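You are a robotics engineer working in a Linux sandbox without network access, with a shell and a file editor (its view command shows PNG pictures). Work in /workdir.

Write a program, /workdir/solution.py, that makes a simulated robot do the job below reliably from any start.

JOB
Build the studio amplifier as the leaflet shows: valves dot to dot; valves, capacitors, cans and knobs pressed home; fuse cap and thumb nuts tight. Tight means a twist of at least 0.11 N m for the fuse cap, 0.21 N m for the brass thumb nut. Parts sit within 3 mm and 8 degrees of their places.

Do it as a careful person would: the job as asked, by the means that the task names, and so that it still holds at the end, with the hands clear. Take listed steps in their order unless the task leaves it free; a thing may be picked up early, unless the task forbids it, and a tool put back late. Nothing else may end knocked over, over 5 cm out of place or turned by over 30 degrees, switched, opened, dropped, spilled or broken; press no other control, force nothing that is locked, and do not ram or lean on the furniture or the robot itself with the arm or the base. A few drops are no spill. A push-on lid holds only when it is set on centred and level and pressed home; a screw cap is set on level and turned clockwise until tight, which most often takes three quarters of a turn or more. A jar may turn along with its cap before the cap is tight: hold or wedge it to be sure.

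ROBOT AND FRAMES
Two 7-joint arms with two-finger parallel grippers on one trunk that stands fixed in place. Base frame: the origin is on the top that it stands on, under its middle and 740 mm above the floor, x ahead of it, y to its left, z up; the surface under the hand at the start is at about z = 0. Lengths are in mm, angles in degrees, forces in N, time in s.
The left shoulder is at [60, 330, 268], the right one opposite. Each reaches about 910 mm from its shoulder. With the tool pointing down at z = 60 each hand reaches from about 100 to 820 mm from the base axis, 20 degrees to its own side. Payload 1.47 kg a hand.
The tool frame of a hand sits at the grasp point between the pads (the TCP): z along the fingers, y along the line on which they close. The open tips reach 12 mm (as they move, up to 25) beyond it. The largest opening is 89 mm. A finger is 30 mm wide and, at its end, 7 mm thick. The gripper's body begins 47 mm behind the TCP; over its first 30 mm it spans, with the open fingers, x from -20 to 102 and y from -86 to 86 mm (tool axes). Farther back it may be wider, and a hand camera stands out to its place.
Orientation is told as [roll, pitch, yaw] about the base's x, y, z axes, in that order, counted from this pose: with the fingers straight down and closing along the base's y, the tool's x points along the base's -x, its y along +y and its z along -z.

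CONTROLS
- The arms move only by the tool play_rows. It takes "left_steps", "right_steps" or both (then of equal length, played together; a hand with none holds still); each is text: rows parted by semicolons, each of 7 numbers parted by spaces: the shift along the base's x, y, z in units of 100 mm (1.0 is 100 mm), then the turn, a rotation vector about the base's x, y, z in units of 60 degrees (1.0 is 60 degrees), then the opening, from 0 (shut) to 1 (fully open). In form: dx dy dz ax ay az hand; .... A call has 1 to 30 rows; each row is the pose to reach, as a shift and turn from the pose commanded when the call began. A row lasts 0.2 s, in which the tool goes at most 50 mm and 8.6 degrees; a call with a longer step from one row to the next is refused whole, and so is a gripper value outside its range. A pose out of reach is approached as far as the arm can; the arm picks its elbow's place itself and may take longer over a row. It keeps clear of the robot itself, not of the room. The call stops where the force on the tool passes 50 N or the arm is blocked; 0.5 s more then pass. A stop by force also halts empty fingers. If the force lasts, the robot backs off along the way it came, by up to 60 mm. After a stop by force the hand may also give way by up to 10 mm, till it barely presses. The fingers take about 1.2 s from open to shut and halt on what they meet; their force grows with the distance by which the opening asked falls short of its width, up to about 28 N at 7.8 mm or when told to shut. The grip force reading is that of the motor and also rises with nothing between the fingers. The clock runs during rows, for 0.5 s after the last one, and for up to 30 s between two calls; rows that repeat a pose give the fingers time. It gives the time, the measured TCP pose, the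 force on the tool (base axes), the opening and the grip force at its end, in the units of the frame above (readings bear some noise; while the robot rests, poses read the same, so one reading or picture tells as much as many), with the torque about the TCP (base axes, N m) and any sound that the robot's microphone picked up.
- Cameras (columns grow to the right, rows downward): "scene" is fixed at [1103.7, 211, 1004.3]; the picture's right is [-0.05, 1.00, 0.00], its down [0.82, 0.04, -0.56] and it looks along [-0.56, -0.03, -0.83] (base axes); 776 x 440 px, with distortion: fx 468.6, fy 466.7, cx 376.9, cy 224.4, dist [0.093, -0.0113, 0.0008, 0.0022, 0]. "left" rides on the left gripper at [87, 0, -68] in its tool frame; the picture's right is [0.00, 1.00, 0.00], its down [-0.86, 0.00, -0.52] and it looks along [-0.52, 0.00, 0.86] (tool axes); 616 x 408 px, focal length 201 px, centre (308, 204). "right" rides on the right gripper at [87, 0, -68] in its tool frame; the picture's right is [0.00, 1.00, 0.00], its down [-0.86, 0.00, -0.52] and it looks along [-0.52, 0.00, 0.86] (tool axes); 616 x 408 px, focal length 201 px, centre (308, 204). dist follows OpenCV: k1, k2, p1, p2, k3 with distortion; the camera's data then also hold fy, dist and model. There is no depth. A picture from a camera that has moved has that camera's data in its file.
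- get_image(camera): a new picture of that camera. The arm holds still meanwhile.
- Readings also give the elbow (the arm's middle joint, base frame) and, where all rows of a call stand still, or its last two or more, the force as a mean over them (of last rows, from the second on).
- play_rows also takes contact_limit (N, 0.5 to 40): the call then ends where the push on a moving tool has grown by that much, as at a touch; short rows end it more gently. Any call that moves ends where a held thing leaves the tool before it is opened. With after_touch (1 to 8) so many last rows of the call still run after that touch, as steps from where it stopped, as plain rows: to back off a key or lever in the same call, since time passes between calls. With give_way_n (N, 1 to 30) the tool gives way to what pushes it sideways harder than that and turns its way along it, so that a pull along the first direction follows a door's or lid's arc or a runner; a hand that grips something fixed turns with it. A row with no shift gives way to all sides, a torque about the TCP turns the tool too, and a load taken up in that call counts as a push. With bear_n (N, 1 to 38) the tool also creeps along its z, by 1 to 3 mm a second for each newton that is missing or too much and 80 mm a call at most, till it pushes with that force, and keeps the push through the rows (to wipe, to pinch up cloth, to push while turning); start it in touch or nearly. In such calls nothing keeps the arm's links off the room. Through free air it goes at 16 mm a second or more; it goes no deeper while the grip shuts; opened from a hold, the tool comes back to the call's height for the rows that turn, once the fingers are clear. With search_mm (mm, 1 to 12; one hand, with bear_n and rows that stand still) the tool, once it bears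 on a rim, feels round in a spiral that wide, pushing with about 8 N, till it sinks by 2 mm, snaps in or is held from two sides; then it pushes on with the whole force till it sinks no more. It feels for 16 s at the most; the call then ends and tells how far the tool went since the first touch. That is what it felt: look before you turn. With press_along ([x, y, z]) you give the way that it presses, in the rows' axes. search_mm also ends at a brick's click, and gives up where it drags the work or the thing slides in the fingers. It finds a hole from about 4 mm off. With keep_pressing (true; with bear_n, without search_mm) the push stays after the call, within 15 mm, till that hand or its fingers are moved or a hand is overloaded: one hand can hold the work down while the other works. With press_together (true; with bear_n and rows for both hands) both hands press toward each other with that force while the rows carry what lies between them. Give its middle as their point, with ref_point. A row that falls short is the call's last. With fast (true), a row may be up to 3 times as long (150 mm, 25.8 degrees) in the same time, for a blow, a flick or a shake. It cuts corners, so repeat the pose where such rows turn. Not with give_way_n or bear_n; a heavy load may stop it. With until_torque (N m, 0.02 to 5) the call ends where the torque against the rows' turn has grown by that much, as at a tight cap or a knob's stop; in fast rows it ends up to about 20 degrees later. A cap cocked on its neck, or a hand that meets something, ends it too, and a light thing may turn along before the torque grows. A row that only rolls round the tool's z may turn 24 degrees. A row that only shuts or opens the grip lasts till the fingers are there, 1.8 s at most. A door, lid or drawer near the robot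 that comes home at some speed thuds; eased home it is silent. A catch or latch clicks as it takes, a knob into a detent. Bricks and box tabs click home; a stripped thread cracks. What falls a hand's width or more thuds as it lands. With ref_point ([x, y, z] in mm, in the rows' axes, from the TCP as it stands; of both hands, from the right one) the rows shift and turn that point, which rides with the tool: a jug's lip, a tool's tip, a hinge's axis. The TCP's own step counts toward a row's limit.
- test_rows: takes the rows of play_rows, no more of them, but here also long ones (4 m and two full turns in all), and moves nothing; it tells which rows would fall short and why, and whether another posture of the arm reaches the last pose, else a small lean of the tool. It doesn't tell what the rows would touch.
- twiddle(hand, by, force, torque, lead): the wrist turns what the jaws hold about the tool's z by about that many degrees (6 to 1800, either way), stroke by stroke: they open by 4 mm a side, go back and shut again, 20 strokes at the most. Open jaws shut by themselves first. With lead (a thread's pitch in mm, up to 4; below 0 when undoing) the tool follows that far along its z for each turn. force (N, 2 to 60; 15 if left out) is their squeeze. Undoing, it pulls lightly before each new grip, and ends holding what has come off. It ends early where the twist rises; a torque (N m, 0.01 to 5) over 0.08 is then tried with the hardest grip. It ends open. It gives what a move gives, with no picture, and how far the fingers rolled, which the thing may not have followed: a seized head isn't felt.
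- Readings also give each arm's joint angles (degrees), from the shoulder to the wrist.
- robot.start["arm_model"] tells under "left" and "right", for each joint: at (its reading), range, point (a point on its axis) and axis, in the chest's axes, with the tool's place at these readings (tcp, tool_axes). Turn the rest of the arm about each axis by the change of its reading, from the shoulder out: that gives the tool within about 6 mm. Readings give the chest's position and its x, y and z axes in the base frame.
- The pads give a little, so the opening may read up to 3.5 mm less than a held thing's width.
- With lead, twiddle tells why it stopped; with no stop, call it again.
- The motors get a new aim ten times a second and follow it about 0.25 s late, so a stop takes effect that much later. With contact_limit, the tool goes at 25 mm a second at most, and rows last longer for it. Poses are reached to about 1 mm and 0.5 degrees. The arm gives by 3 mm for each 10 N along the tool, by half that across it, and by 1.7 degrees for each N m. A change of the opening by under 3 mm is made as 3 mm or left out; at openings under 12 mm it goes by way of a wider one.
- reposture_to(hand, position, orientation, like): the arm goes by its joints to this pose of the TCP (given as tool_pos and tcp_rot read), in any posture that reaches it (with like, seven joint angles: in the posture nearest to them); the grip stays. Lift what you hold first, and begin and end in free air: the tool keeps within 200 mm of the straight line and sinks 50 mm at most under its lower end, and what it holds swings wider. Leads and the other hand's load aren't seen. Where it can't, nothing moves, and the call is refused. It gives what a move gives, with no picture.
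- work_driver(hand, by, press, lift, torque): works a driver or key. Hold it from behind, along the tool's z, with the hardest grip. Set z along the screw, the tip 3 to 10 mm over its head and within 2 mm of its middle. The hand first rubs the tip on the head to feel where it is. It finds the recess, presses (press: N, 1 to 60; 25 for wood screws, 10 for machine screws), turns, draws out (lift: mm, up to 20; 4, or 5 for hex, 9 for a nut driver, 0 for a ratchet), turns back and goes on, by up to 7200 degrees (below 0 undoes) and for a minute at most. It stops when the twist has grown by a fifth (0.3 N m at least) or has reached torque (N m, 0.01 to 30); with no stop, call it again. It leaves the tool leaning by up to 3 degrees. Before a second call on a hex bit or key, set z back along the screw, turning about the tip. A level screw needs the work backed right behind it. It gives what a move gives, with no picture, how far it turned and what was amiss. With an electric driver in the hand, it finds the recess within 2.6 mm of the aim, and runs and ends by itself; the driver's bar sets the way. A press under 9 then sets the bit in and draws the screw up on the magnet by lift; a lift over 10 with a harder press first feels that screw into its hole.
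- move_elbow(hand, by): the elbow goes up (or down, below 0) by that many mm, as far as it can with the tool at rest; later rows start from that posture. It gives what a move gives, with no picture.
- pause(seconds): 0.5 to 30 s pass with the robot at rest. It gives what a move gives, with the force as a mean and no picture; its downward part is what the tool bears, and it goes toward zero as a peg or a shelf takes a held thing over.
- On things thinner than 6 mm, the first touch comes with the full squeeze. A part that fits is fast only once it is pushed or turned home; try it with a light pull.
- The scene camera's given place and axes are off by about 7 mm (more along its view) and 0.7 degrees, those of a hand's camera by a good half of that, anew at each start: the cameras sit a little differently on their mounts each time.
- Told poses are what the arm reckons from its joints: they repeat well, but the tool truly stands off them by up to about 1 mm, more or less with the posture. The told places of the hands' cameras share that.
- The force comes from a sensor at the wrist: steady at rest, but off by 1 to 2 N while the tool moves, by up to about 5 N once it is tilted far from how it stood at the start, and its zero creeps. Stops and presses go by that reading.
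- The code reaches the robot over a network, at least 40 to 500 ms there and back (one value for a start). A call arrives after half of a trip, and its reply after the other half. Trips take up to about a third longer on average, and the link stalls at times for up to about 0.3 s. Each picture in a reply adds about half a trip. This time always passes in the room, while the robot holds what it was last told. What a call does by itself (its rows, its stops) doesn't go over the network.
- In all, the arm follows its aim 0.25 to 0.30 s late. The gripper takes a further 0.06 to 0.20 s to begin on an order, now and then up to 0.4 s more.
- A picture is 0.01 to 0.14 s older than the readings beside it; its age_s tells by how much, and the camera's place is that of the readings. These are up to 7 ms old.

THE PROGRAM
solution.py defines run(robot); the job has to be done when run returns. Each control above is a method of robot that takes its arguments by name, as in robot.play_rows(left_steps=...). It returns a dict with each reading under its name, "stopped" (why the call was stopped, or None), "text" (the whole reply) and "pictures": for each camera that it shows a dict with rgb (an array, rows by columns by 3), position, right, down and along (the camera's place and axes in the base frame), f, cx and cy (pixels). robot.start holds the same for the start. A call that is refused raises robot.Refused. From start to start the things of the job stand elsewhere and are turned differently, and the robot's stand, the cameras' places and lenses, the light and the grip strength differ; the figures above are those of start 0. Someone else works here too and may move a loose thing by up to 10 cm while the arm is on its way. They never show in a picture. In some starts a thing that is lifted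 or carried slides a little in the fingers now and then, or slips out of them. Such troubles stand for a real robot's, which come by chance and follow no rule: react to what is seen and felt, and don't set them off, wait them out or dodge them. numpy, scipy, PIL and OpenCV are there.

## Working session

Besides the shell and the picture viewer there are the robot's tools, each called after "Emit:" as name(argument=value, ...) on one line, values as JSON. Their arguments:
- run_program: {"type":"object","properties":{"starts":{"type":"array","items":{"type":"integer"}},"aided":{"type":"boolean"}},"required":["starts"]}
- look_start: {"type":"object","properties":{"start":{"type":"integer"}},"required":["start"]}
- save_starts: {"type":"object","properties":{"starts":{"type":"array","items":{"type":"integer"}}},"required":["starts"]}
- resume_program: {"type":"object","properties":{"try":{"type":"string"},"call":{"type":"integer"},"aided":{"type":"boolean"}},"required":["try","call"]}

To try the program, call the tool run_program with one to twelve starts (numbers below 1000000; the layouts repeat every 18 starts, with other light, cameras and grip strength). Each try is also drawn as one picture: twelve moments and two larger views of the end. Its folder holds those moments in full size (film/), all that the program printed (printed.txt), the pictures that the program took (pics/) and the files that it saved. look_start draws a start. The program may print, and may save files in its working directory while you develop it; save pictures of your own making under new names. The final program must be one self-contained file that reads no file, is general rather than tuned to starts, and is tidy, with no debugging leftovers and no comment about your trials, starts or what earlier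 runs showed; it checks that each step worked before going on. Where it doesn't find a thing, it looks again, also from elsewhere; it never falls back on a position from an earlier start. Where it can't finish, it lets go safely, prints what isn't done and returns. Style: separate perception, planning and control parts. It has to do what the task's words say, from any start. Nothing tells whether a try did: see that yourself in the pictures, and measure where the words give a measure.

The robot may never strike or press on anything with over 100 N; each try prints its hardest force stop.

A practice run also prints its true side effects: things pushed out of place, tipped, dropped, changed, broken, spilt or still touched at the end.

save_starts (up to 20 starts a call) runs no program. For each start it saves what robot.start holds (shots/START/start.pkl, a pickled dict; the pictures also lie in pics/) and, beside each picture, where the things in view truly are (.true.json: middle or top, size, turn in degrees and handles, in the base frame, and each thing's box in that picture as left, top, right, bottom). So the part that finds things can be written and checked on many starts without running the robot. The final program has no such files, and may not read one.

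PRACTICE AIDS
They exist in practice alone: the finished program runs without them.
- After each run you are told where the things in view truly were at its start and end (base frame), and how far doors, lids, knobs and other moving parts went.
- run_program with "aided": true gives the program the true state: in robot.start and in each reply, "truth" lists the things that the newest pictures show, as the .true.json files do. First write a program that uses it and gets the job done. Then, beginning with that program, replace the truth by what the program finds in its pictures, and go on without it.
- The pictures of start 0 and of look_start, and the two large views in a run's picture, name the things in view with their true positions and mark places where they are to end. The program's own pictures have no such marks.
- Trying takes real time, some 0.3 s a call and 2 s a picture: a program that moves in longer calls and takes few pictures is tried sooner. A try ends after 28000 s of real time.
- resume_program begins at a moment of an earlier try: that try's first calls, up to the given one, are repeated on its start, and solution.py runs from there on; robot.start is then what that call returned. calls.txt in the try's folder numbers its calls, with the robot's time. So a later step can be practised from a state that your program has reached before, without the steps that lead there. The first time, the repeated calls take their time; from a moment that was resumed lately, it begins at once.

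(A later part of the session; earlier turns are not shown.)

Emit:
look_start(start=16)

```text
time_s: 0.0
left_tool_pos: [421.3, 329.2, 277.9]
left_tcp_rot: [0.0, 0.0, 0.1]
left_contact_force: [0.0, 0.0, 0.0]
left_wrist_torque: [0.0, 0.0, 0.0]
left_width: 88.9
left_finger_force: 0.1
left_joint angles: [82.1, -56.3, -55.7, 127.1, -43.5, 92.2, -139.0]
left_elbow: [72.0, 561.0, 455.1]
right_tool_pos: [389.0, -41.6, 319.9]
right_tcp_rot: [0.0, 0.0, 0.0]
right_contact_force: [0.0, 0.0, 0.0]
right_wrist_torque: [0.0, 0.0, 0.0]
right_width: 88.9
right_finger_force: 0.1
right_joint angles: [36.5, -8.2, 4.4, 110.7, 0.7, 77.4, -139.4]
right_elbow: [65.9, -321.1, 566.0]
chest position: [0.1, -0.1, 267.9]
chest axes: [[1.0, -0.0002, 0.0], [0.0002, 1.0, 0.0], [0.0, 0.0, 1.0]]
pictures: runs/002_start16/pics/000_scene.png, runs/002_start16/pics/000_right.png, runs/002_start16/pics/000_left.png
```

View /workdir/runs/002_start16/pics/000_scene.png

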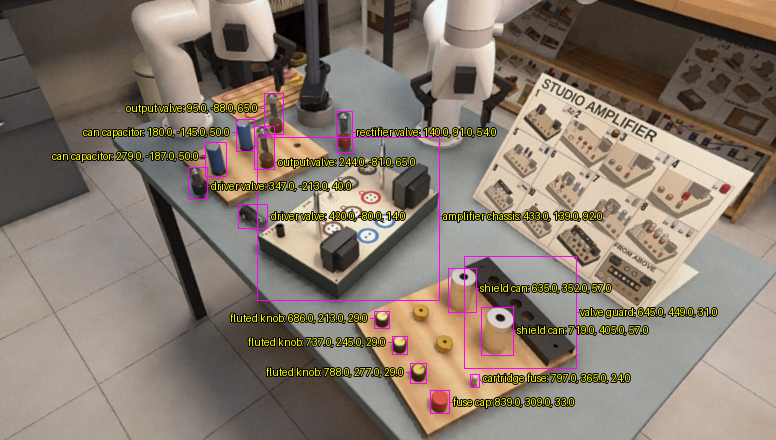

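```bash
cd /workdir; python3 -c "
from PIL import Image
im=Image.open('shots/10/pics/000_scene.png').crop((460,60,776,320)).resize((316*4,260*4),Image.LANCZOS); im.save('v/a.png')
"; ls runs runs/*
```

```text
runs:
002_start16

runs/002_start16:
pics
```

View /workdir/v/a.png

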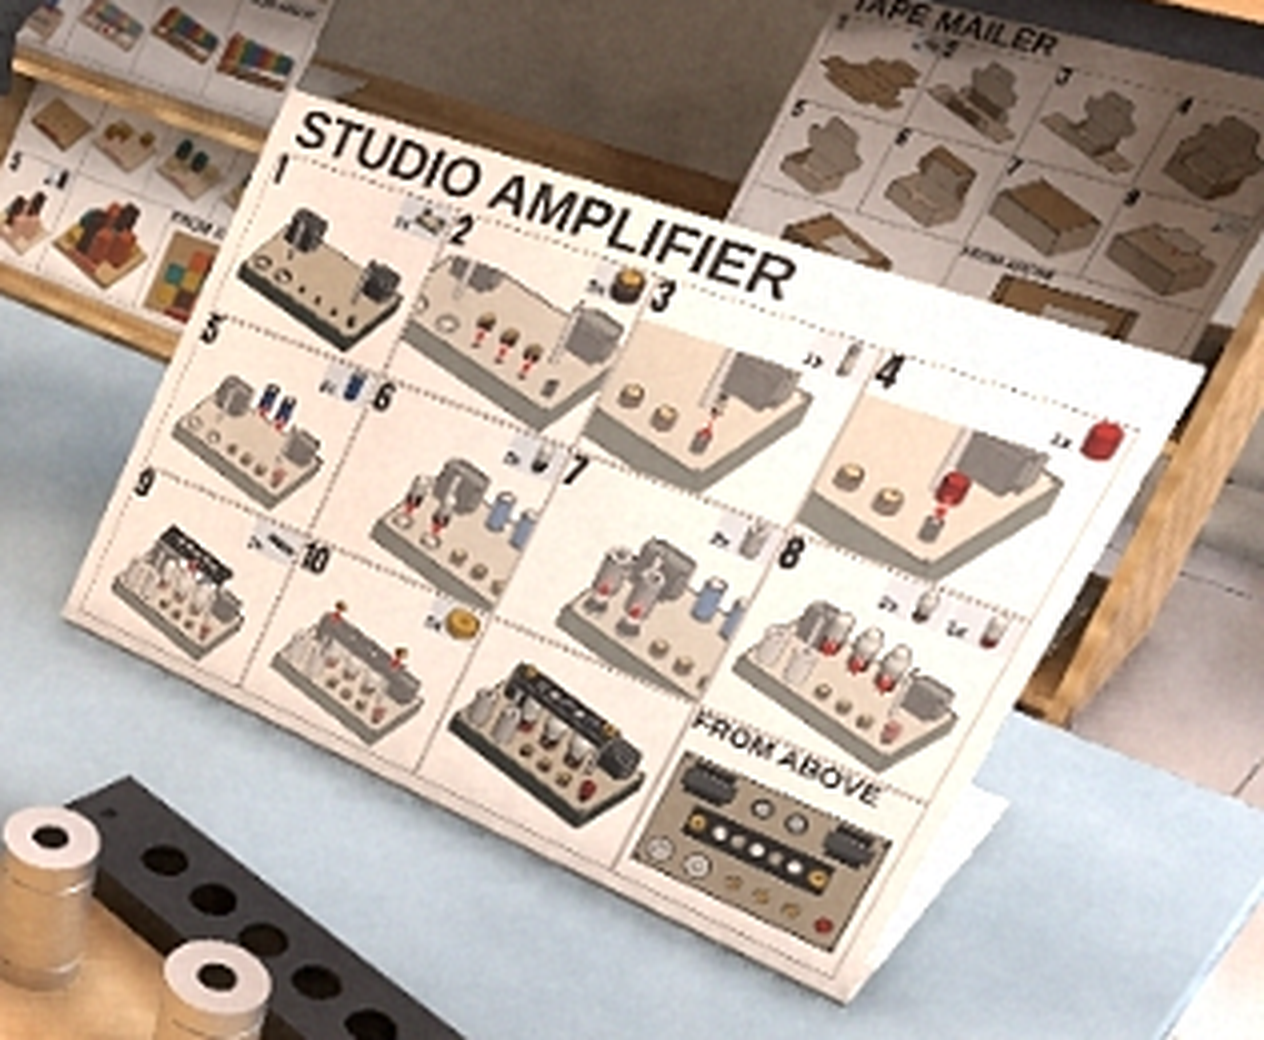

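```bash
cd /workdir; cat > geo.py <<'E'
import numpy as np, cv2, pickle, json
from scipy.spatial.transform import Rotation as Rot
def ray(p,uv):
    K=np.array([[p['f'],0,p['cx']],[0,p.get('fy',p['f']),p['cy']],[0,0,1.]])
    d=np.array(p.get('dist',np.zeros(5)),float)
    n=cv2.undistortPoints(np.array(uv,float).reshape(-1,1,2),K,d).reshape(-1,2)
    return n[:,:1]*np.array(p['right'])+n[:,1:]*np.array(p['down'])+np.array(p['along'])
def onz(p,uv,z):
    r=ray(p,uv);o=np.array(p['position']);return o+r*((z-o[2])/r[:,2])[:,None]
E
python3 -c "
from geo import *
np.set_printoptions(precision=1,suppress=True)
s=pickle.load(open('shots/0/start.pkl','rb'));p=s['pictures']['scene']
print(onz(p,[(470,200),(600,322),(657,282)],0))
for z in (200,230,260): print(onz(p,[(540,100),(712,226)],z))
print('table',onz(p,[(152,130),(352,27),(714,252),(440,440)],0))
print('lamp',onz(p,[(330,108)],0))
print('tray',onz(p,[(219,152),(262,197),(340,143),(360,312),(427,401),(533,322)],20))
m=s['arm_model']
for k in ('left','right'):
    P=np.array(m[k]['point']);print(np.linalg.norm(np.diff(P,axis=0),axis=1))
"

```

```text
[[326.4 424.4  -0. ]
 [657.7 686.    0. ]
 [549.4 835.6   0. ]]
[[158.9 572.8 200. ]
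 [526.6 849.9 200. ]]
[[194.1 559.3 230. ]
 [548.1 826.1 230. ]]
[[229.4 545.8 260. ]
 [569.6 802.3 260. ]]
table [[ 110.7 -498.5    0. ]
 [-436.6   49.3    0. ]
 [ 459.7  987.4    0. ]
 [ 920.4  324.7    0. ]]
lamp [[-15.4  12.6   0. ]]
tray [[ 204.3 -276.1   20. ]
 [ 357.5 -127.5   20. ]
 [ 151.3   60.1   20. ]
 [ 672.3  152.8   20. ]
 [ 855.3  299.3   20. ]
 [ 675.6  534.    20. ]]
[  0.  293.   52.5 351.2   0.  123.2]
[  0.  293.   52.6 351.1   0.  123.3]
```

```bash
cd /workdir; cat > devlib.py <<'E'
import numpy as np, pickle, time, os
from scipy.spatial.transform import Rotation as Rot
np.set_printoptions(precision=2,suppress=True,linewidth=160)
R0=np.diag([-1.,1.,-1.])
def rpy2R(a): return Rot.from_euler('xyz',a,degrees=True).as_matrix()@R0
def R2rpy(R): return Rot.from_matrix(R@R0).as_euler('xyz',degrees=True)
def rz(d): return Rot.from_euler('z',d,degrees=True).as_matrix()
def ry(d): return Rot.from_euler('y',d,degrees=True).as_matrix()
def rx(d): return Rot.from_euler('x',d,degrees=True).as_matrix()
def down(yaw,lean=0.,side=0.):
    "lean>0: fingers point forward (away from the camera side)"
    return rz(yaw)@ry(-lean)@rx(side)@R0
class Dev:
    def __init__(s,robot):
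        s.r=robot; s.last=robot.start; s.n=0
        s.cmd={h:s.pose(h) for h in ('left','right')}
        s.open={h:min(1,s.last[h+'_width']/88.8) for h in ('left','right')}
    def pose(s,h): return np.array(s.last[h+'_tool_pos'],float),rpy2R(s.last[h+'_tcp_rot'])
    def say(s,h,tag=''):
        l=s.last
        print(f"{tag} t={l['time_s']} {h} p={l[h+'_tool_pos']} r={l[h+'_tcp_rot']} F={l[h+'_contact_force']} T={l[h+'_wrist_torque']} w={l[h+'_width']} g={l[h+'_finger_force']} q={l[h+'_joint angles']} stop={l['stopped']}")
        extra=[x for x in l['text'].split('\n') if not x.startswith(('left_','right_','time_s','chest'))]
        if extra: print('    TEXT',extra)
    def take(s,rep):
        s.last={**s.last,**rep}; return rep
    def rows(s,h,p,R,o,step=45,turn=8,n=None):
        p0,Ra=s.cmd[h]; d=np.array(p,float)-p0; rv=Rot.from_matrix(R@Ra.T).as_rotvec(degrees=True)
        n=n or max(1,int(np.ceil(max(np.linalg.norm(d)/step,np.linalg.norm(rv)/turn))))
        return [list(d*(i+1)/n/100)+list(rv*(i+1)/n/60)+[o] for i in range(n)]
    def play(s,h,rows,**kw):
        txt=';'.join(' '.join(f'{x:.5f}' for x in r) for r in rows)
        rep=s.take(s.r.play_rows(**{h+'_steps':txt},**kw))
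        p0,Ra=s.cmd[h]; r=np.array(rows[-1])
        want=(p0+r[:3]*100,Rot.from_rotvec(r[3:6]*60,degrees=True).as_matrix()@Ra)
        s.open[h]=r[6]
        if rep['stopped'] or any(k in kw for k in ('bear_n','give_way_n')) or np.linalg.norm(want[0]-s.pose(h)[0])>4: s.cmd[h]=s.pose(h)
        else: s.cmd[h]=want
        return rep
    def move(s,h,p=None,R=None,o=None,step=45,turn=8,tag='move',**kw):
        p=s.cmd[h][0] if p is None else np.array(p,float); R=s.cmd[h][1] if R is None else R
        o=s.open[h] if o is None else o
        for _ in range(6):
            rows=s.rows(h,p,R,o,step,turn)
            rep=s.play(h,rows[:30],**kw)
            if len(rows)<=30 or rep['stopped']: break
        s.say(h,tag); return rep
    def rel(s,h,d,**kw): return s.move(h,s.cmd[h][0]+np.array(d,float),**kw)
    def grip(s,h,o,tag='grip'):
        rep=s.play(h,[[0,0,0,0,0,0,o]]); s.say(h,tag); return rep
    def repo(s,h,p,R,like=None):
        kw={} if like is None else {'like':[float(x) for x in like]}
        try: rep=s.take(s.r.reposture_to(hand=h,position=[float(x) for x in p],orientation=[float(x) for x in R2rpy(R)],**kw))
        except s.r.Refused as e:
            print('REFUSED',e); return None
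        s.cmd[h]=s.pose(h); s.say(h,'repo'); return rep
    def pic(s,cam,name=None):
        t=time.time()
        rep=s.take(s.r.get_image(camera=cam)); p=dict(rep['pictures'][cam])
        if cam!='scene':
            p['tool']=s.pose(cam); p['width']=s.last[cam+'_width']; p['q']=s.last[cam+'_joint angles']
        p['truth']=rep.get('truth')
        s.n+=1
        pickle.dump(p,open(f'p_{name or s.n}.pkl','wb'))
        print('pic',cam,name or s.n,round(time.time()-t,1))
        return p
E
cat > exp.py <<'E'
def run(robot):
    print(os.getcwd(), os.listdir('.'))
    t0=time.time()
    d=Dev(robot)
    print(robot.start.keys())
    h='left'
    rep=d.move(h,(480,400,300)); print(rep.keys(), rep['pictures'].keys()); print(rep['text'])
    print(robot.test_rows(left_steps='0 0 0 0 0 0.5 1;0 0 0 0 0 1 1;0 0 0 0 0 1.5 1;0 0 0 0 0 2 1;3 0 0 0 0 2 1'))
    d.repo(h,(500,520,300),down(128,20))
    d.pic(h,'leaf1')
    d.move(h,(430,500,230),down(128,25)); d.pic(h,'leaf2')
    d.move(h,(560,610,230),down(128,25)); d.pic(h,'leaf3')
    d.move(h,(590,570,150),down(128,25)); d.pic(h,'leaf4')
    d.move(h,(560,530,300),down(128,0))
    d.repo(h,(700,280,150),down(0,0)); d.pic(h,'tray1')
    d.move(h,(700,260,110),down(0,-10)); d.pic(h,'tray2')
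    d.move(h,(650,400,170),down(0,-10)); d.pic(h,'tray3')
    d.move(h,(500,450,300),down(0,0))
    h='right'
    d.move(h,(420,130,260),down(0,-20)); d.pic(h,'ch1')
    d.move(h,(380,20,215),down(0,-20)); d.pic(h,'ch2')
    d.move(h,(330,-200,170),down(0,0)); d.pic(h,'dr1')
    d.move(h,(250,-150,190),down(0,-15)); d.pic(h,'dr2')
    print(time.time()-t0)
E
cat devlib.py exp.py > solution.py
```

```text
(no output)
```

Emit:
run_program(starts=[0], aided=true)

```text
start 0: the program ran to its end; ended at 30 s after 26 calls; force stops 0; side effects: none; picture: runs/003_start0/film.png
truly, at the start (base frame, mm): amplifier chassis middle [400.0, 138.0, 92.0], turned 45.0 degrees; cartridge fuse middle [774.0, 350.0, 24.0], turned 37.0 degrees; valve guard middle [615.0, 420.0, 31.0], turned 37.0 degrees; can capacitor middle [251.0, -193.0, 50.0], turned 42.0 degrees; can capacitor middle [155.0, -146.0, 50.0], turned 42.0 degrees; driver valve middle [318.0, -242.0, 40.0], turned -63.0 degrees; driver valve middle [366.0, -188.0, 40.0], turned 150.0 degrees; rectifier valve middle [92.0, 63.0, 54.0], turned 133.0 degrees; output valve middle [222.0, -85.0, 65.0], turned 42.0 degrees; output valve middle [73.0, -85.0, 65.0], turned 42.0 degrees; fluted knob middle [677.0, 189.0, 29.0], turned 37.0 degrees; fluted knob middle [725.0, 225.0, 29.0], turned 37.0 degrees; fluted knob middle [772.0, 261.0, 29.0], turned 37.0 degrees; shield can middle [613.0, 323.0, 57.0], turned 37.0 degrees; shield can middle [693.0, 383.0, 57.0], turned 37.0 degrees; fuse cap middle [820.0, 298.0, 33.0], turned 37.0 degrees
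truly, at the end (base frame, mm): amplifier chassis middle [400.0, 138.0, 92.0], turned 45.0 degrees; cartridge fuse middle [774.0, 350.0, 24.0], turned 37.0 degrees; valve guard middle [615.0, 420.0, 31.0], turned 37.0 degrees; can capacitor middle [251.0, -193.0, 50.0], turned 42.0 degrees; can capacitor middle [155.0, -146.0, 50.0], turned 42.0 degrees; driver valve middle [318.0, -242.0, 40.0], turned -63.0 degrees; driver valve middle [366.0, -188.0, 40.0], turned 150.0 degrees; rectifier valve middle [92.0, 63.0, 54.0], turned 133.0 degrees; output valve middle [222.0, -85.0, 65.0], turned 42.0 degrees; output valve middle [73.0, -85.0, 65.0], turned 42.0 degrees; fluted knob middle [677.0, 189.0, 29.0], turned 37.0 degrees; fluted knob middle [725.0, 225.0, 29.0], turned 37.0 degrees; fluted knob middle [772.0, 261.0, 29.0], turned 37.0 degrees; shield can middle [613.0, 323.0, 57.0], turned 37.0 degrees; shield can middle [693.0, 383.0, 57.0], turned 37.0 degrees; fuse cap middle [820.0, 298.0, 33.0], turned 37.0 degrees
=88.8 g=0.1 q=[-22.2, 33.1, 8.5, 85.3, -28.3, 74.5, -55.8] stop=None
    TEXT ["left joints allow a turn about the tool's z of: [130.0, -280.0]"]
pic left leaf4 1.5
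move t=13.2 left p=[560.3, 529.5, 299.7] r=[-0.2, 0.1, 128.3] F=[-0.1, -0.5, -0.3] T=[0.08, 0.0, 0.01] w=88.8 g=0.0 q=[-33.4, 11.9, 13.2, 90.9, -2.7, 77.3, -71.6] stop=None
    TEXT ["left joints allow a turn about the tool's z of: [100.0, -250.0]"]
repo t=15.5 left p=[699.9, 280.7, 150.2] r=[-0.2, 0.1, -0.1] F=[-0.1, 0.1, -0.2] T=[-0.01, -0.02, 0.0] w=88.8 g=0.0 q=[-37.0, 74.0, 89.6, 71.3, -74.5, 94.7, -145.3] stop=None
pic left tray1 1.7
move t=16.7 left p=[700.1, 259.7, 110.6] r=[0.1, 9.9, 0.1] F=[-0.1, -0.7, -0.6] T=[0.1, 0.0, -0.02] w=88.8 g=0.0 q=[-23.9, 77.0, 84.0, 53.4, -71.2, 101.6, -150.0] stop=None
    TEXT ["left joints allow a turn about the tool's z of: [20.0, -330.0]"]
pic left tray2 1.2
move t=19.0 left p=[651.1, 398.6, 169.3] r=[0.1, 9.9, 0.1] F=[0.3, -0.8, -0.7] T=[0.13, 0.05, -0.02] w=88.8 g=0.1 q=[-47.4, 70.9, 89.8, 70.2, -67.9, 105.2, -155.4] stop=None
    TEXT ["left joints allow a turn about the tool's z of: [20.0, -350.0]"]
pic left tray3 0.9
move t=20.7 left p=[500.2, 448.8, 299.5] r=[0.4, -0.2, 0.2] F=[0.1, 0.0, 0.2] T=[0.02, 0.01, 0.01] w=88.8 g=0.0 q=[-84.8, 67.5, 117.3, 104.8, -60.3, 108.2, -149.5] stop=None
    TEXT ["left joints allow a turn about the tool's z of: [30.0, -360.0]"]
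move t=23.4 right p=[420.5, 129.9, 260.3] r=[-0.1, 20.1, 0.0] F=[-0.2, -0.3, -0.3] T=[0.01, -0.03, -0.03] w=88.8 g=0.0 q=[47.8, 37.0, -3.6, 59.3, 16.2, 98.2, -135.1] stop=None
    TEXT ["right joints allow a turn about the tool's z of: [320.0, -40.0]"]
pic right ch1 1.5
move t=25.5 right p=[380.1, 20.8, 215.0] r=[-0.1, 20.1, 0.1] F=[0.2, -0.3, -0.2] T=[0.03, 0.03, -0.03] w=88.8 g=0.1 q=[45.3, 13.6, -4.5, 101.2, 14.1, 81.2, -143.4] stop=None
    TEXT ["right joints allow a turn about the tool's z of: [350.0, -30.0]"]
pic right ch2 1.0
move t=27.4 right p=[329.7, -199.3, 169.8] r=[0.2, 0.1, -0.1] F=[-0.1, 0.4, -0.1] T=[-0.06, -0.03, 0.0] w=88.8 g=0.1 q=[39.2, -31.0, -13.1, 154.8, -7.9, 55.7, -147.6] stop=None
    TEXT ["right joints allow a turn about the tool's z of: [360.0, -80.0]"]
pic right dr1 1.1
move t=29.5 right p=[250.4, -149.9, 189.9] r=[-0.1, 14.9, -0.2] F=[-0.1, -0.6, 0.2] T=[0.07, -0.02, -0.03] w=88.8 g=0.1 q=[46.7, -29.9, -9.7, 149.5, 4.6, 71.8, -143.0] stop=None
    TEXT ["right joints allow a turn about the tool's z of: [360.0, -100.0]"]
pic right dr2 1.5
46.55622839927673
```

```bash
cd /workdir; ls -R runs/003_start0 | head -80; head -c 3500 runs/003_start0/printed.txt; cat runs/003_start0/calls.txt | head -30
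```

```text
runs/003_start0:
calls.txt
film
film.png
p_ch1.pkl
p_ch2.pkl
p_dr1.pkl
p_dr2.pkl
p_leaf1.pkl
p_leaf2.pkl
p_leaf3.pkl
p_leaf4.pkl
p_tray1.pkl
p_tray2.pkl
p_tray3.pkl
pics
printed.txt
solution.py

runs/003_start0/film:
00_0s.png
01_6s.png
02_6s.png
03_12s.png
04_12s.png
05_17s.png
06_17s.png
07_23s.png
08_23s.png
09_30s.png
10_30s.png
11_30s.png

runs/003_start0/pics:
000_left.json
000_left.png
000_right.json
000_right.png
000_scene.json
000_scene.png
005_left.json
005_left.png
007_left.json
007_left.png
009_left.json
009_left.png
012_left.json
012_left.png
015_left.json
015_left.png
017_left.json
017_left.png
020_left.json
020_left.png
024_right.json
024_right.png
026_right.json
026_right.png
028_right.json
028_right.png
031_right.json
031_right.png
/workdir/runs/003_start0 ['.link', 'solution.py', 'printed.txt', 'pics']
dict_keys(['stopped', 'text', 'time_s', 'left_tool_pos', 'left_tcp_rot', 'left_contact_force', 'left_wrist_torque', 'left_width', 'left_finger_force', 'left_joint angles', 'left_elbow', 'right_tool_pos', 'right_tcp_rot', 'right_contact_force', 'right_wrist_torque', 'right_width', 'right_finger_force', 'right_joint angles', 'right_elbow', 'chest position', 'chest axes', 'truth', 'pictures', 'arm_model'])
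move t=0.8 left p=[480.0, 399.7, 300.2] r=[0.0, -0.1, -0.1] F=[0.1, -0.1, 0.0] T=[0.02, 0.02, 0.01] w=88.8 g=0.1 q=[-64.8, -16.7, 48.8, 115.9, 13.0, 75.6, 159.4] stop=None
    TEXT ["left joints allow a turn about the tool's z of: [340.0, -60.0]"]
dict_keys(['stopped', 'text', 'time_s', 'left_tool_pos', 'left_tcp_rot', 'left_contact_force', 'left_wrist_torque', 'left_width', 'left_finger_force', 'left_joint angles', 'left_elbow', 'right_tool_pos', 'right_tcp_rot', 'right_contact_force', 'right_wrist_torque', 'right_width', 'right_finger_force', 'right_joint angles', 'right_elbow', "left joints allow a turn about the tool's z of", 'chest position', 'chest axes', 'truth', 'pictures']) dict_keys([])
time_s: 0.8
left_tool_pos: [480.0, 399.7, 300.2]
left_tcp_rot: [0.0, -0.1, -0.1]
left_contact_force: [0.1, -0.1, 0.0]
left_wrist_torque: [0.02, 0.02, 0.01]
left_width: 88.8
left_finger_force: 0.1
left_joint angles: [-64.8, -16.7, 48.8, 115.9, 13.0, 75.6, 159.4]
left_elbow: [74.0, 267.1, 559.0]
right_tool_pos: [380.0, -95.0, 339.4]
right_tcp_rot: [0.0, 0.0, 0.0]
right_contact_force: [0.1, 0.1, -0.2]
right_wrist_torque: [-0.01, 0.01, 0.0]
right_width: 88.8
right_finger_force: 0.0
right_joint angles: [48.2, -16.1, -10.2, 115.0, -2.8, 80.9, -141.1]
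right_elbow: [46.1, -360.0, 564.0]
left joints allow a turn about the tool's z of: [340.0, -60.0]
chest position: [-0.1, -0.2, 268.0]
chest axes: [[1.0, 0.0, 0.0], [0.0, 1.0, 0.0], [0.0, 0.0, 1.0]]
{'stopped': None, 'text': 'left hand would fall short: row 3, 4, 5 (row 3: joint 7 at its end (1 is at the shoulder); short by 0.0 mm and 24.0 degrees; no clear posture reaches the last pose from here; it does with the tool turned by [15.0, -26.0, 0.0] degrees about the base axes)', 'left hand would fall short': 'row 3, 4, 5 (row 3: joint 7 at its end (1 is at the shoulder); short by 0.0 mm and 24.0 degrees; no clear posture reaches the last pose from here; it does with the tool turned by [15.0, -26.0, 0.0] degrees about the base axes)', 'truth': [{'name': 'amplifier chassis', 'centre': [400.0, 138.0, 92.0], 'size': [340.0, 210.0, 183.0], 'yaw': 45.0, 'tilt': 0, 'foot_top_z': [0.0, 183.0]}, {'name': 'cartridge fuse', 'centre': [774.0, 350.0, 24.0], 'size': [10.0, 10.0, 38.0], 'yaw': 37.0, 'tilt': 0, 'foot_top_z': [5.0, 43.0]}, {'name': 'valve guard', 'centre': [615.0, 420.0, 31.0], 'size': [232.0, 56.0, 21.0], 'yaw': 37.0, 'tilt': 0, 'foot_top_z': [20.0, 41.0]}, {'name': 'can capacitor', 'centre': [251.0, -193.0, 50.0], 'size': [33.0, 33.0, 85.0], 'yaw': 42.0, 'tilt': 0, 'foot_top_z': [7.0, 92.0]}, {'name': 'can capacitor', 'centre': [155.0, -146.0, 50.0], 'size': [33.0, 33.0, 85.0], 'yaw': 42.0, 'tilt': 0, 'foot_top_z': [7.0, 92.0]}, {'name': 'driver valve', 'centre': [318.0, -242.0, 40.0], 'size': [29.0, 29.0, 80.0], 'yaw': -63.0, 'tilt': 0, 'foot_top_z': [0.0, 80.0]}, {'name': 'driver valve', 'centre': [366.0, -188.0, 40.0], 'size': [29.0, 29.0, 80.0], 'yaw': 150.0, 'tilt': 0, 'foot_top_z': [0.0, 80.0]}, {'name': 'rectifier valve', 'cen1 0.8 s play_rows
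2 0.9 s test_rows
3 6.0 s reposture_to
4 6.1 s get_image
5 7.3 s play_rows
6 7.4 s get_image
7 9.6 s play_rows
8 9.7 s get_image
9 11.8 s play_rows
10 11.8 s get_image
11 13.2 s play_rows
12 15.5 s reposture_to
13 15.6 s get_image
14 16.7 s play_rows
15 16.8 s get_image
16 19.0 s play_rows
17 19.1 s get_image
18 20.7 s play_rows
19 23.4 s play_rows
20 23.4 s get_image
21 25.5 s play_rows
22 25.5 s get_image
23 27.4 s play_rows
24 27.4 s get_image
25 29.5 s play_rows
26 29.5 s get_image
```

```bash
cd /workdir; cat > mont.py <<'E'
import sys,pickle,numpy as np
from PIL import Image, ImageDraw
def load(f):
    if f.endswith('.pkl'): return Image.fromarray(pickle.load(open(f,'rb'))['rgb'])
    return Image.open(f).convert('RGB')
def mont(files,out,cols=2,scale=1.25):
    ims=[load(f) for f in files]
    w=int(max(i.width for i in ims)*scale);h=int(max(i.height for i in ims)*scale)
    M=Image.new('RGB',(w*cols,h*((len(ims)+cols-1)//cols)))
    for k,i in enumerate(ims):
        j=i.resize((int(i.width*scale),int(i.height*scale)),Image.LANCZOS); ImageDraw.Draw(j).text((3,3),files[k].split('/')[-1],fill=(255,255,0))
        M.paste(j,((k%cols)*w,(k//cols)*h))
    M.save(out)
if __name__=='__main__': mont(sys.argv[4:],sys.argv[1],int(sys.argv[2]),float(sys.argv[3]))
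E
python3 mont.py v/a.png 2 1.5 runs/003_start0/p_leaf*.pkl; python3 mont.py v/b.png 2 1.5 runs/003_start0/p_{ch1,ch2,dr1,dr2}.pkl; python3 mont.py v/c.png 2 1.5 runs/003_start0/p_tray*.pkl
```

```text
(no output)
```

View /workdir/v/a.png

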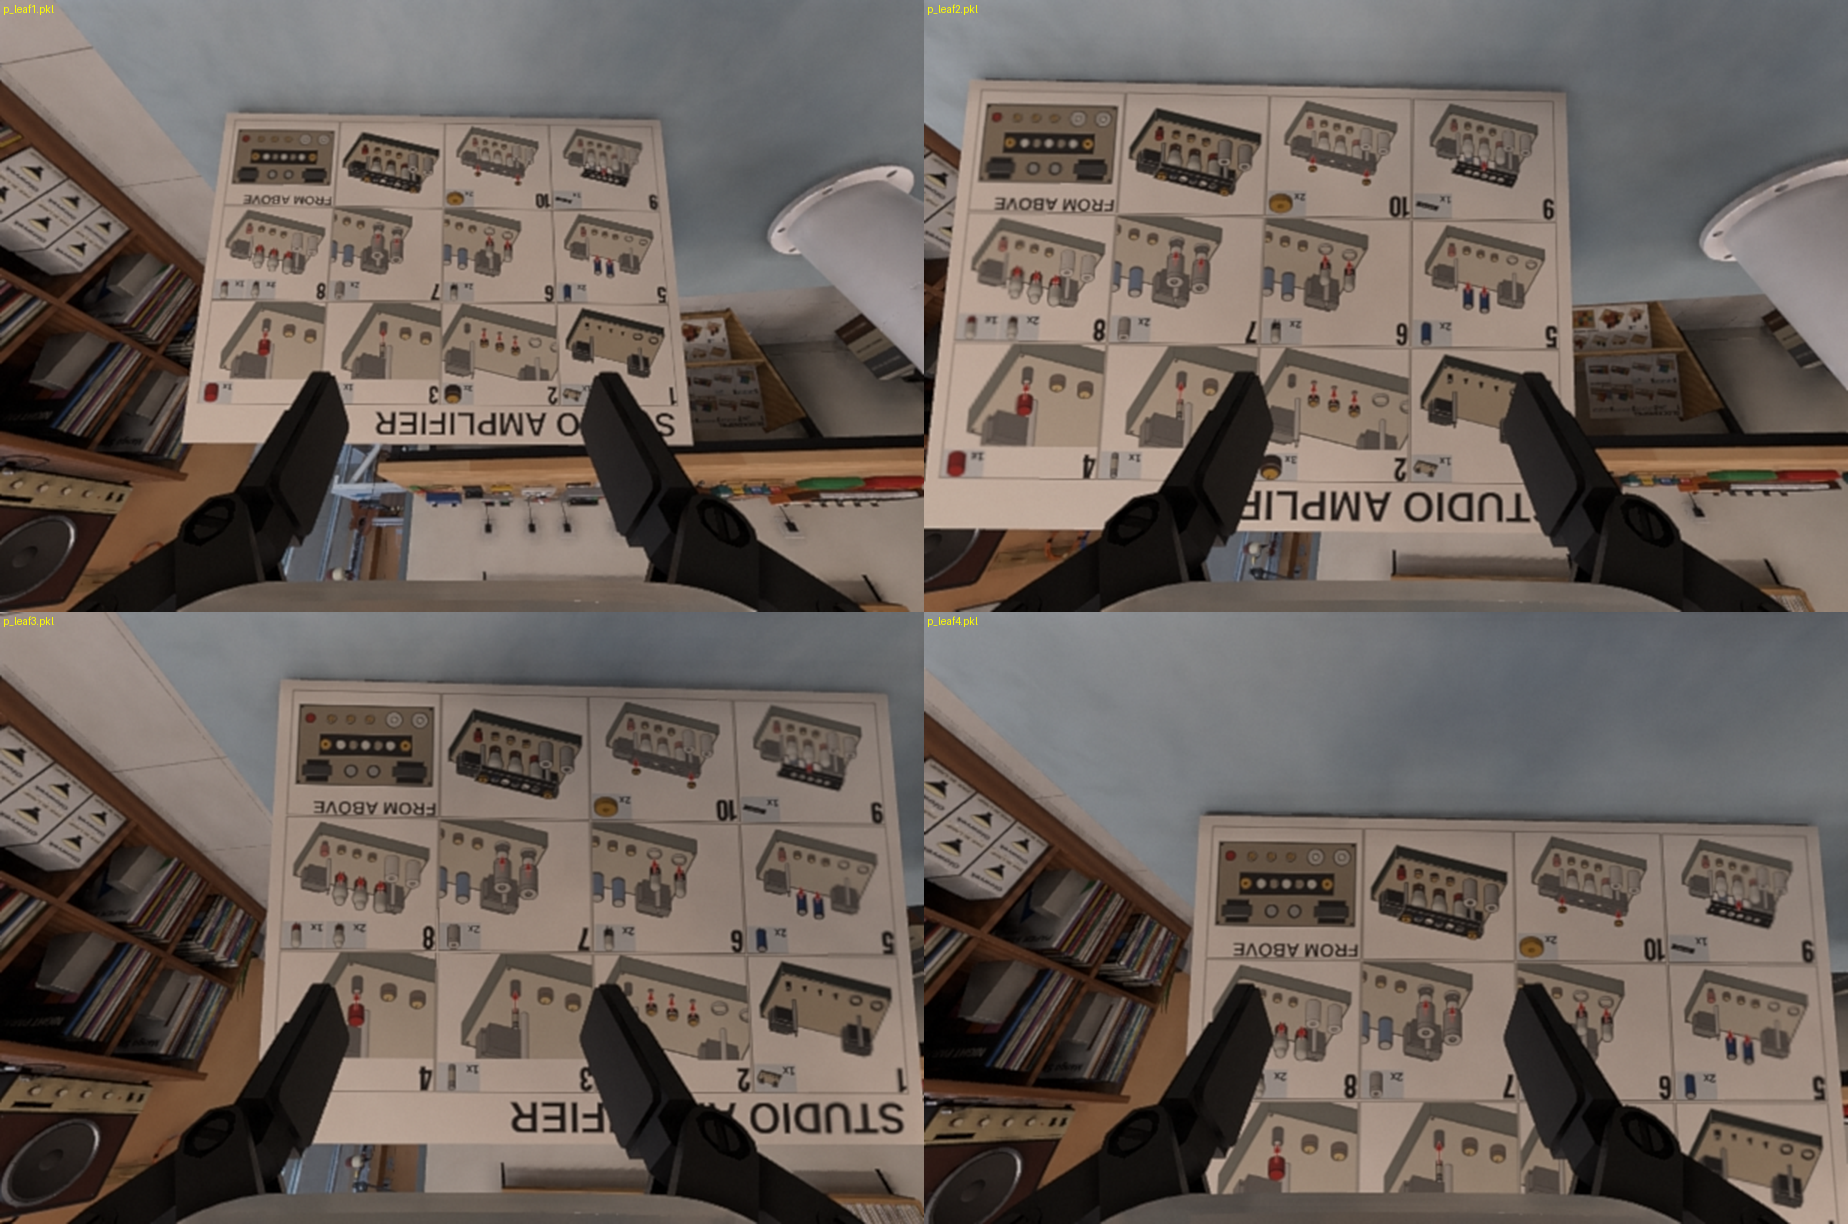

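View /workdir/v/b.png

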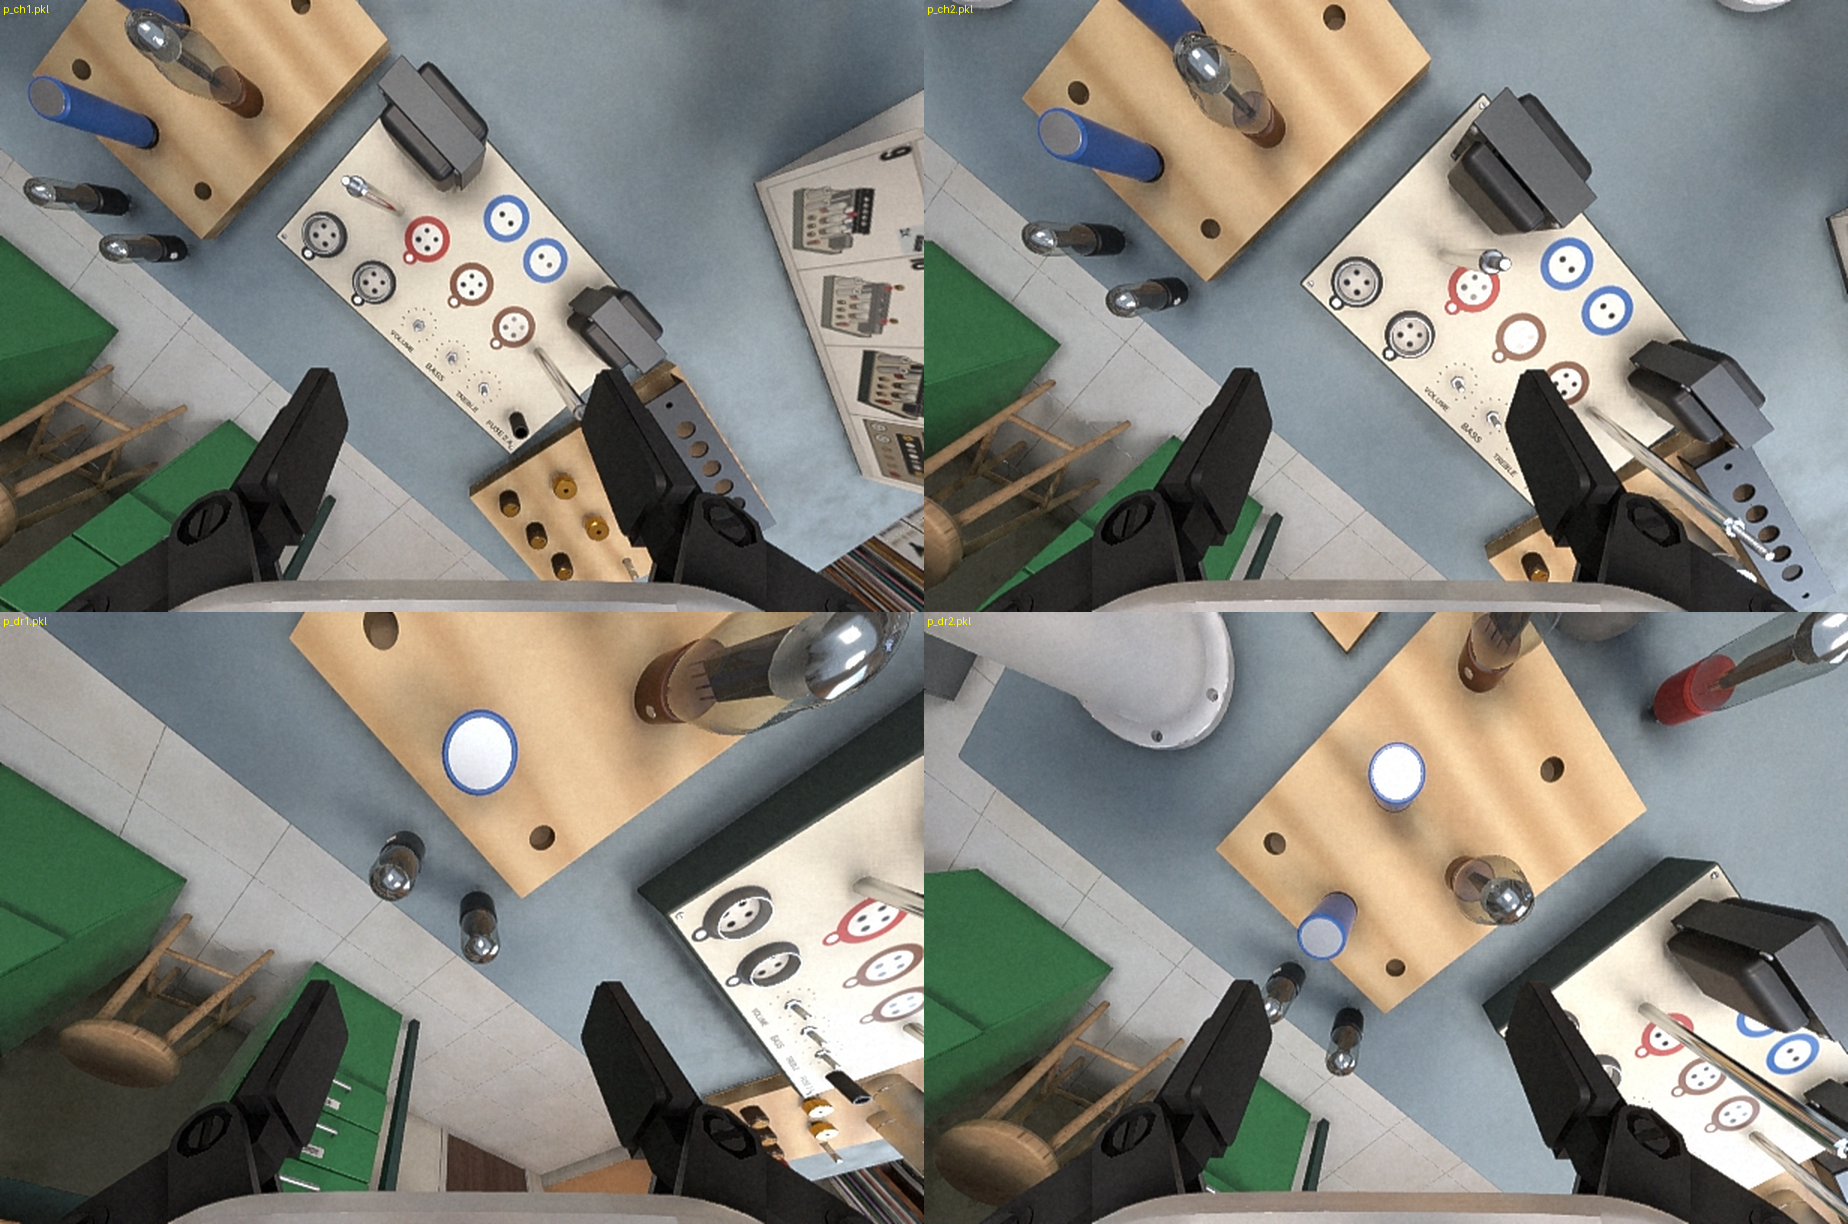

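View /workdir/v/c.png

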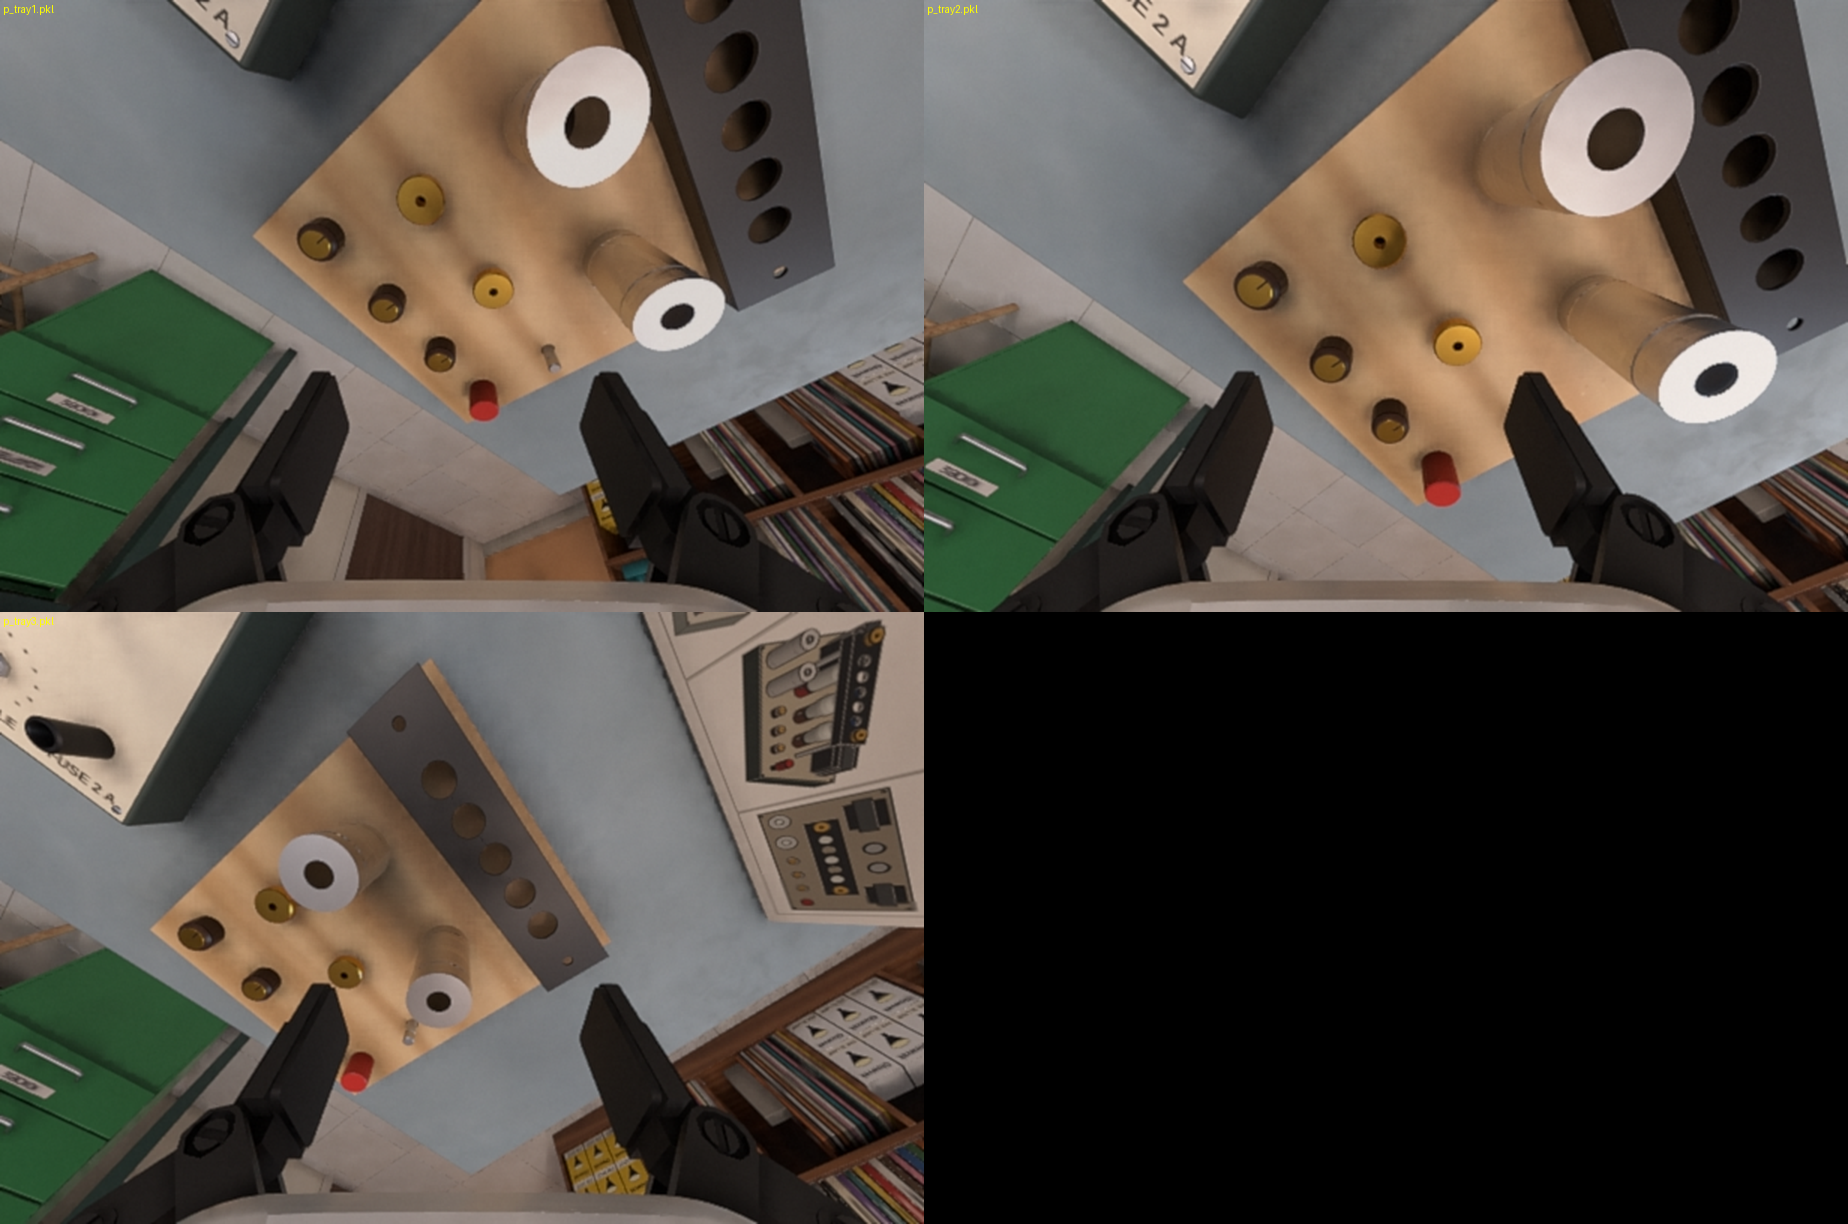

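```bash
cd /workdir; python3 -c "
from mont import *
a=load('runs/003_start0/p_leaf4.pkl').crop((185,135,610,330)).rotate(180).resize((425*4,195*4),Image.BICUBIC)
b=load('runs/003_start0/p_leaf3.pkl').crop((180,130,605,325)).rotate(180).resize((425*4,195*4),Image.BICUBIC)
M=Image.new('RGB',(1700,1560));M.paste(b,(0,0));M.paste(a,(0,780));M.save('v/a.png')
"
```

```text
(no output)
```

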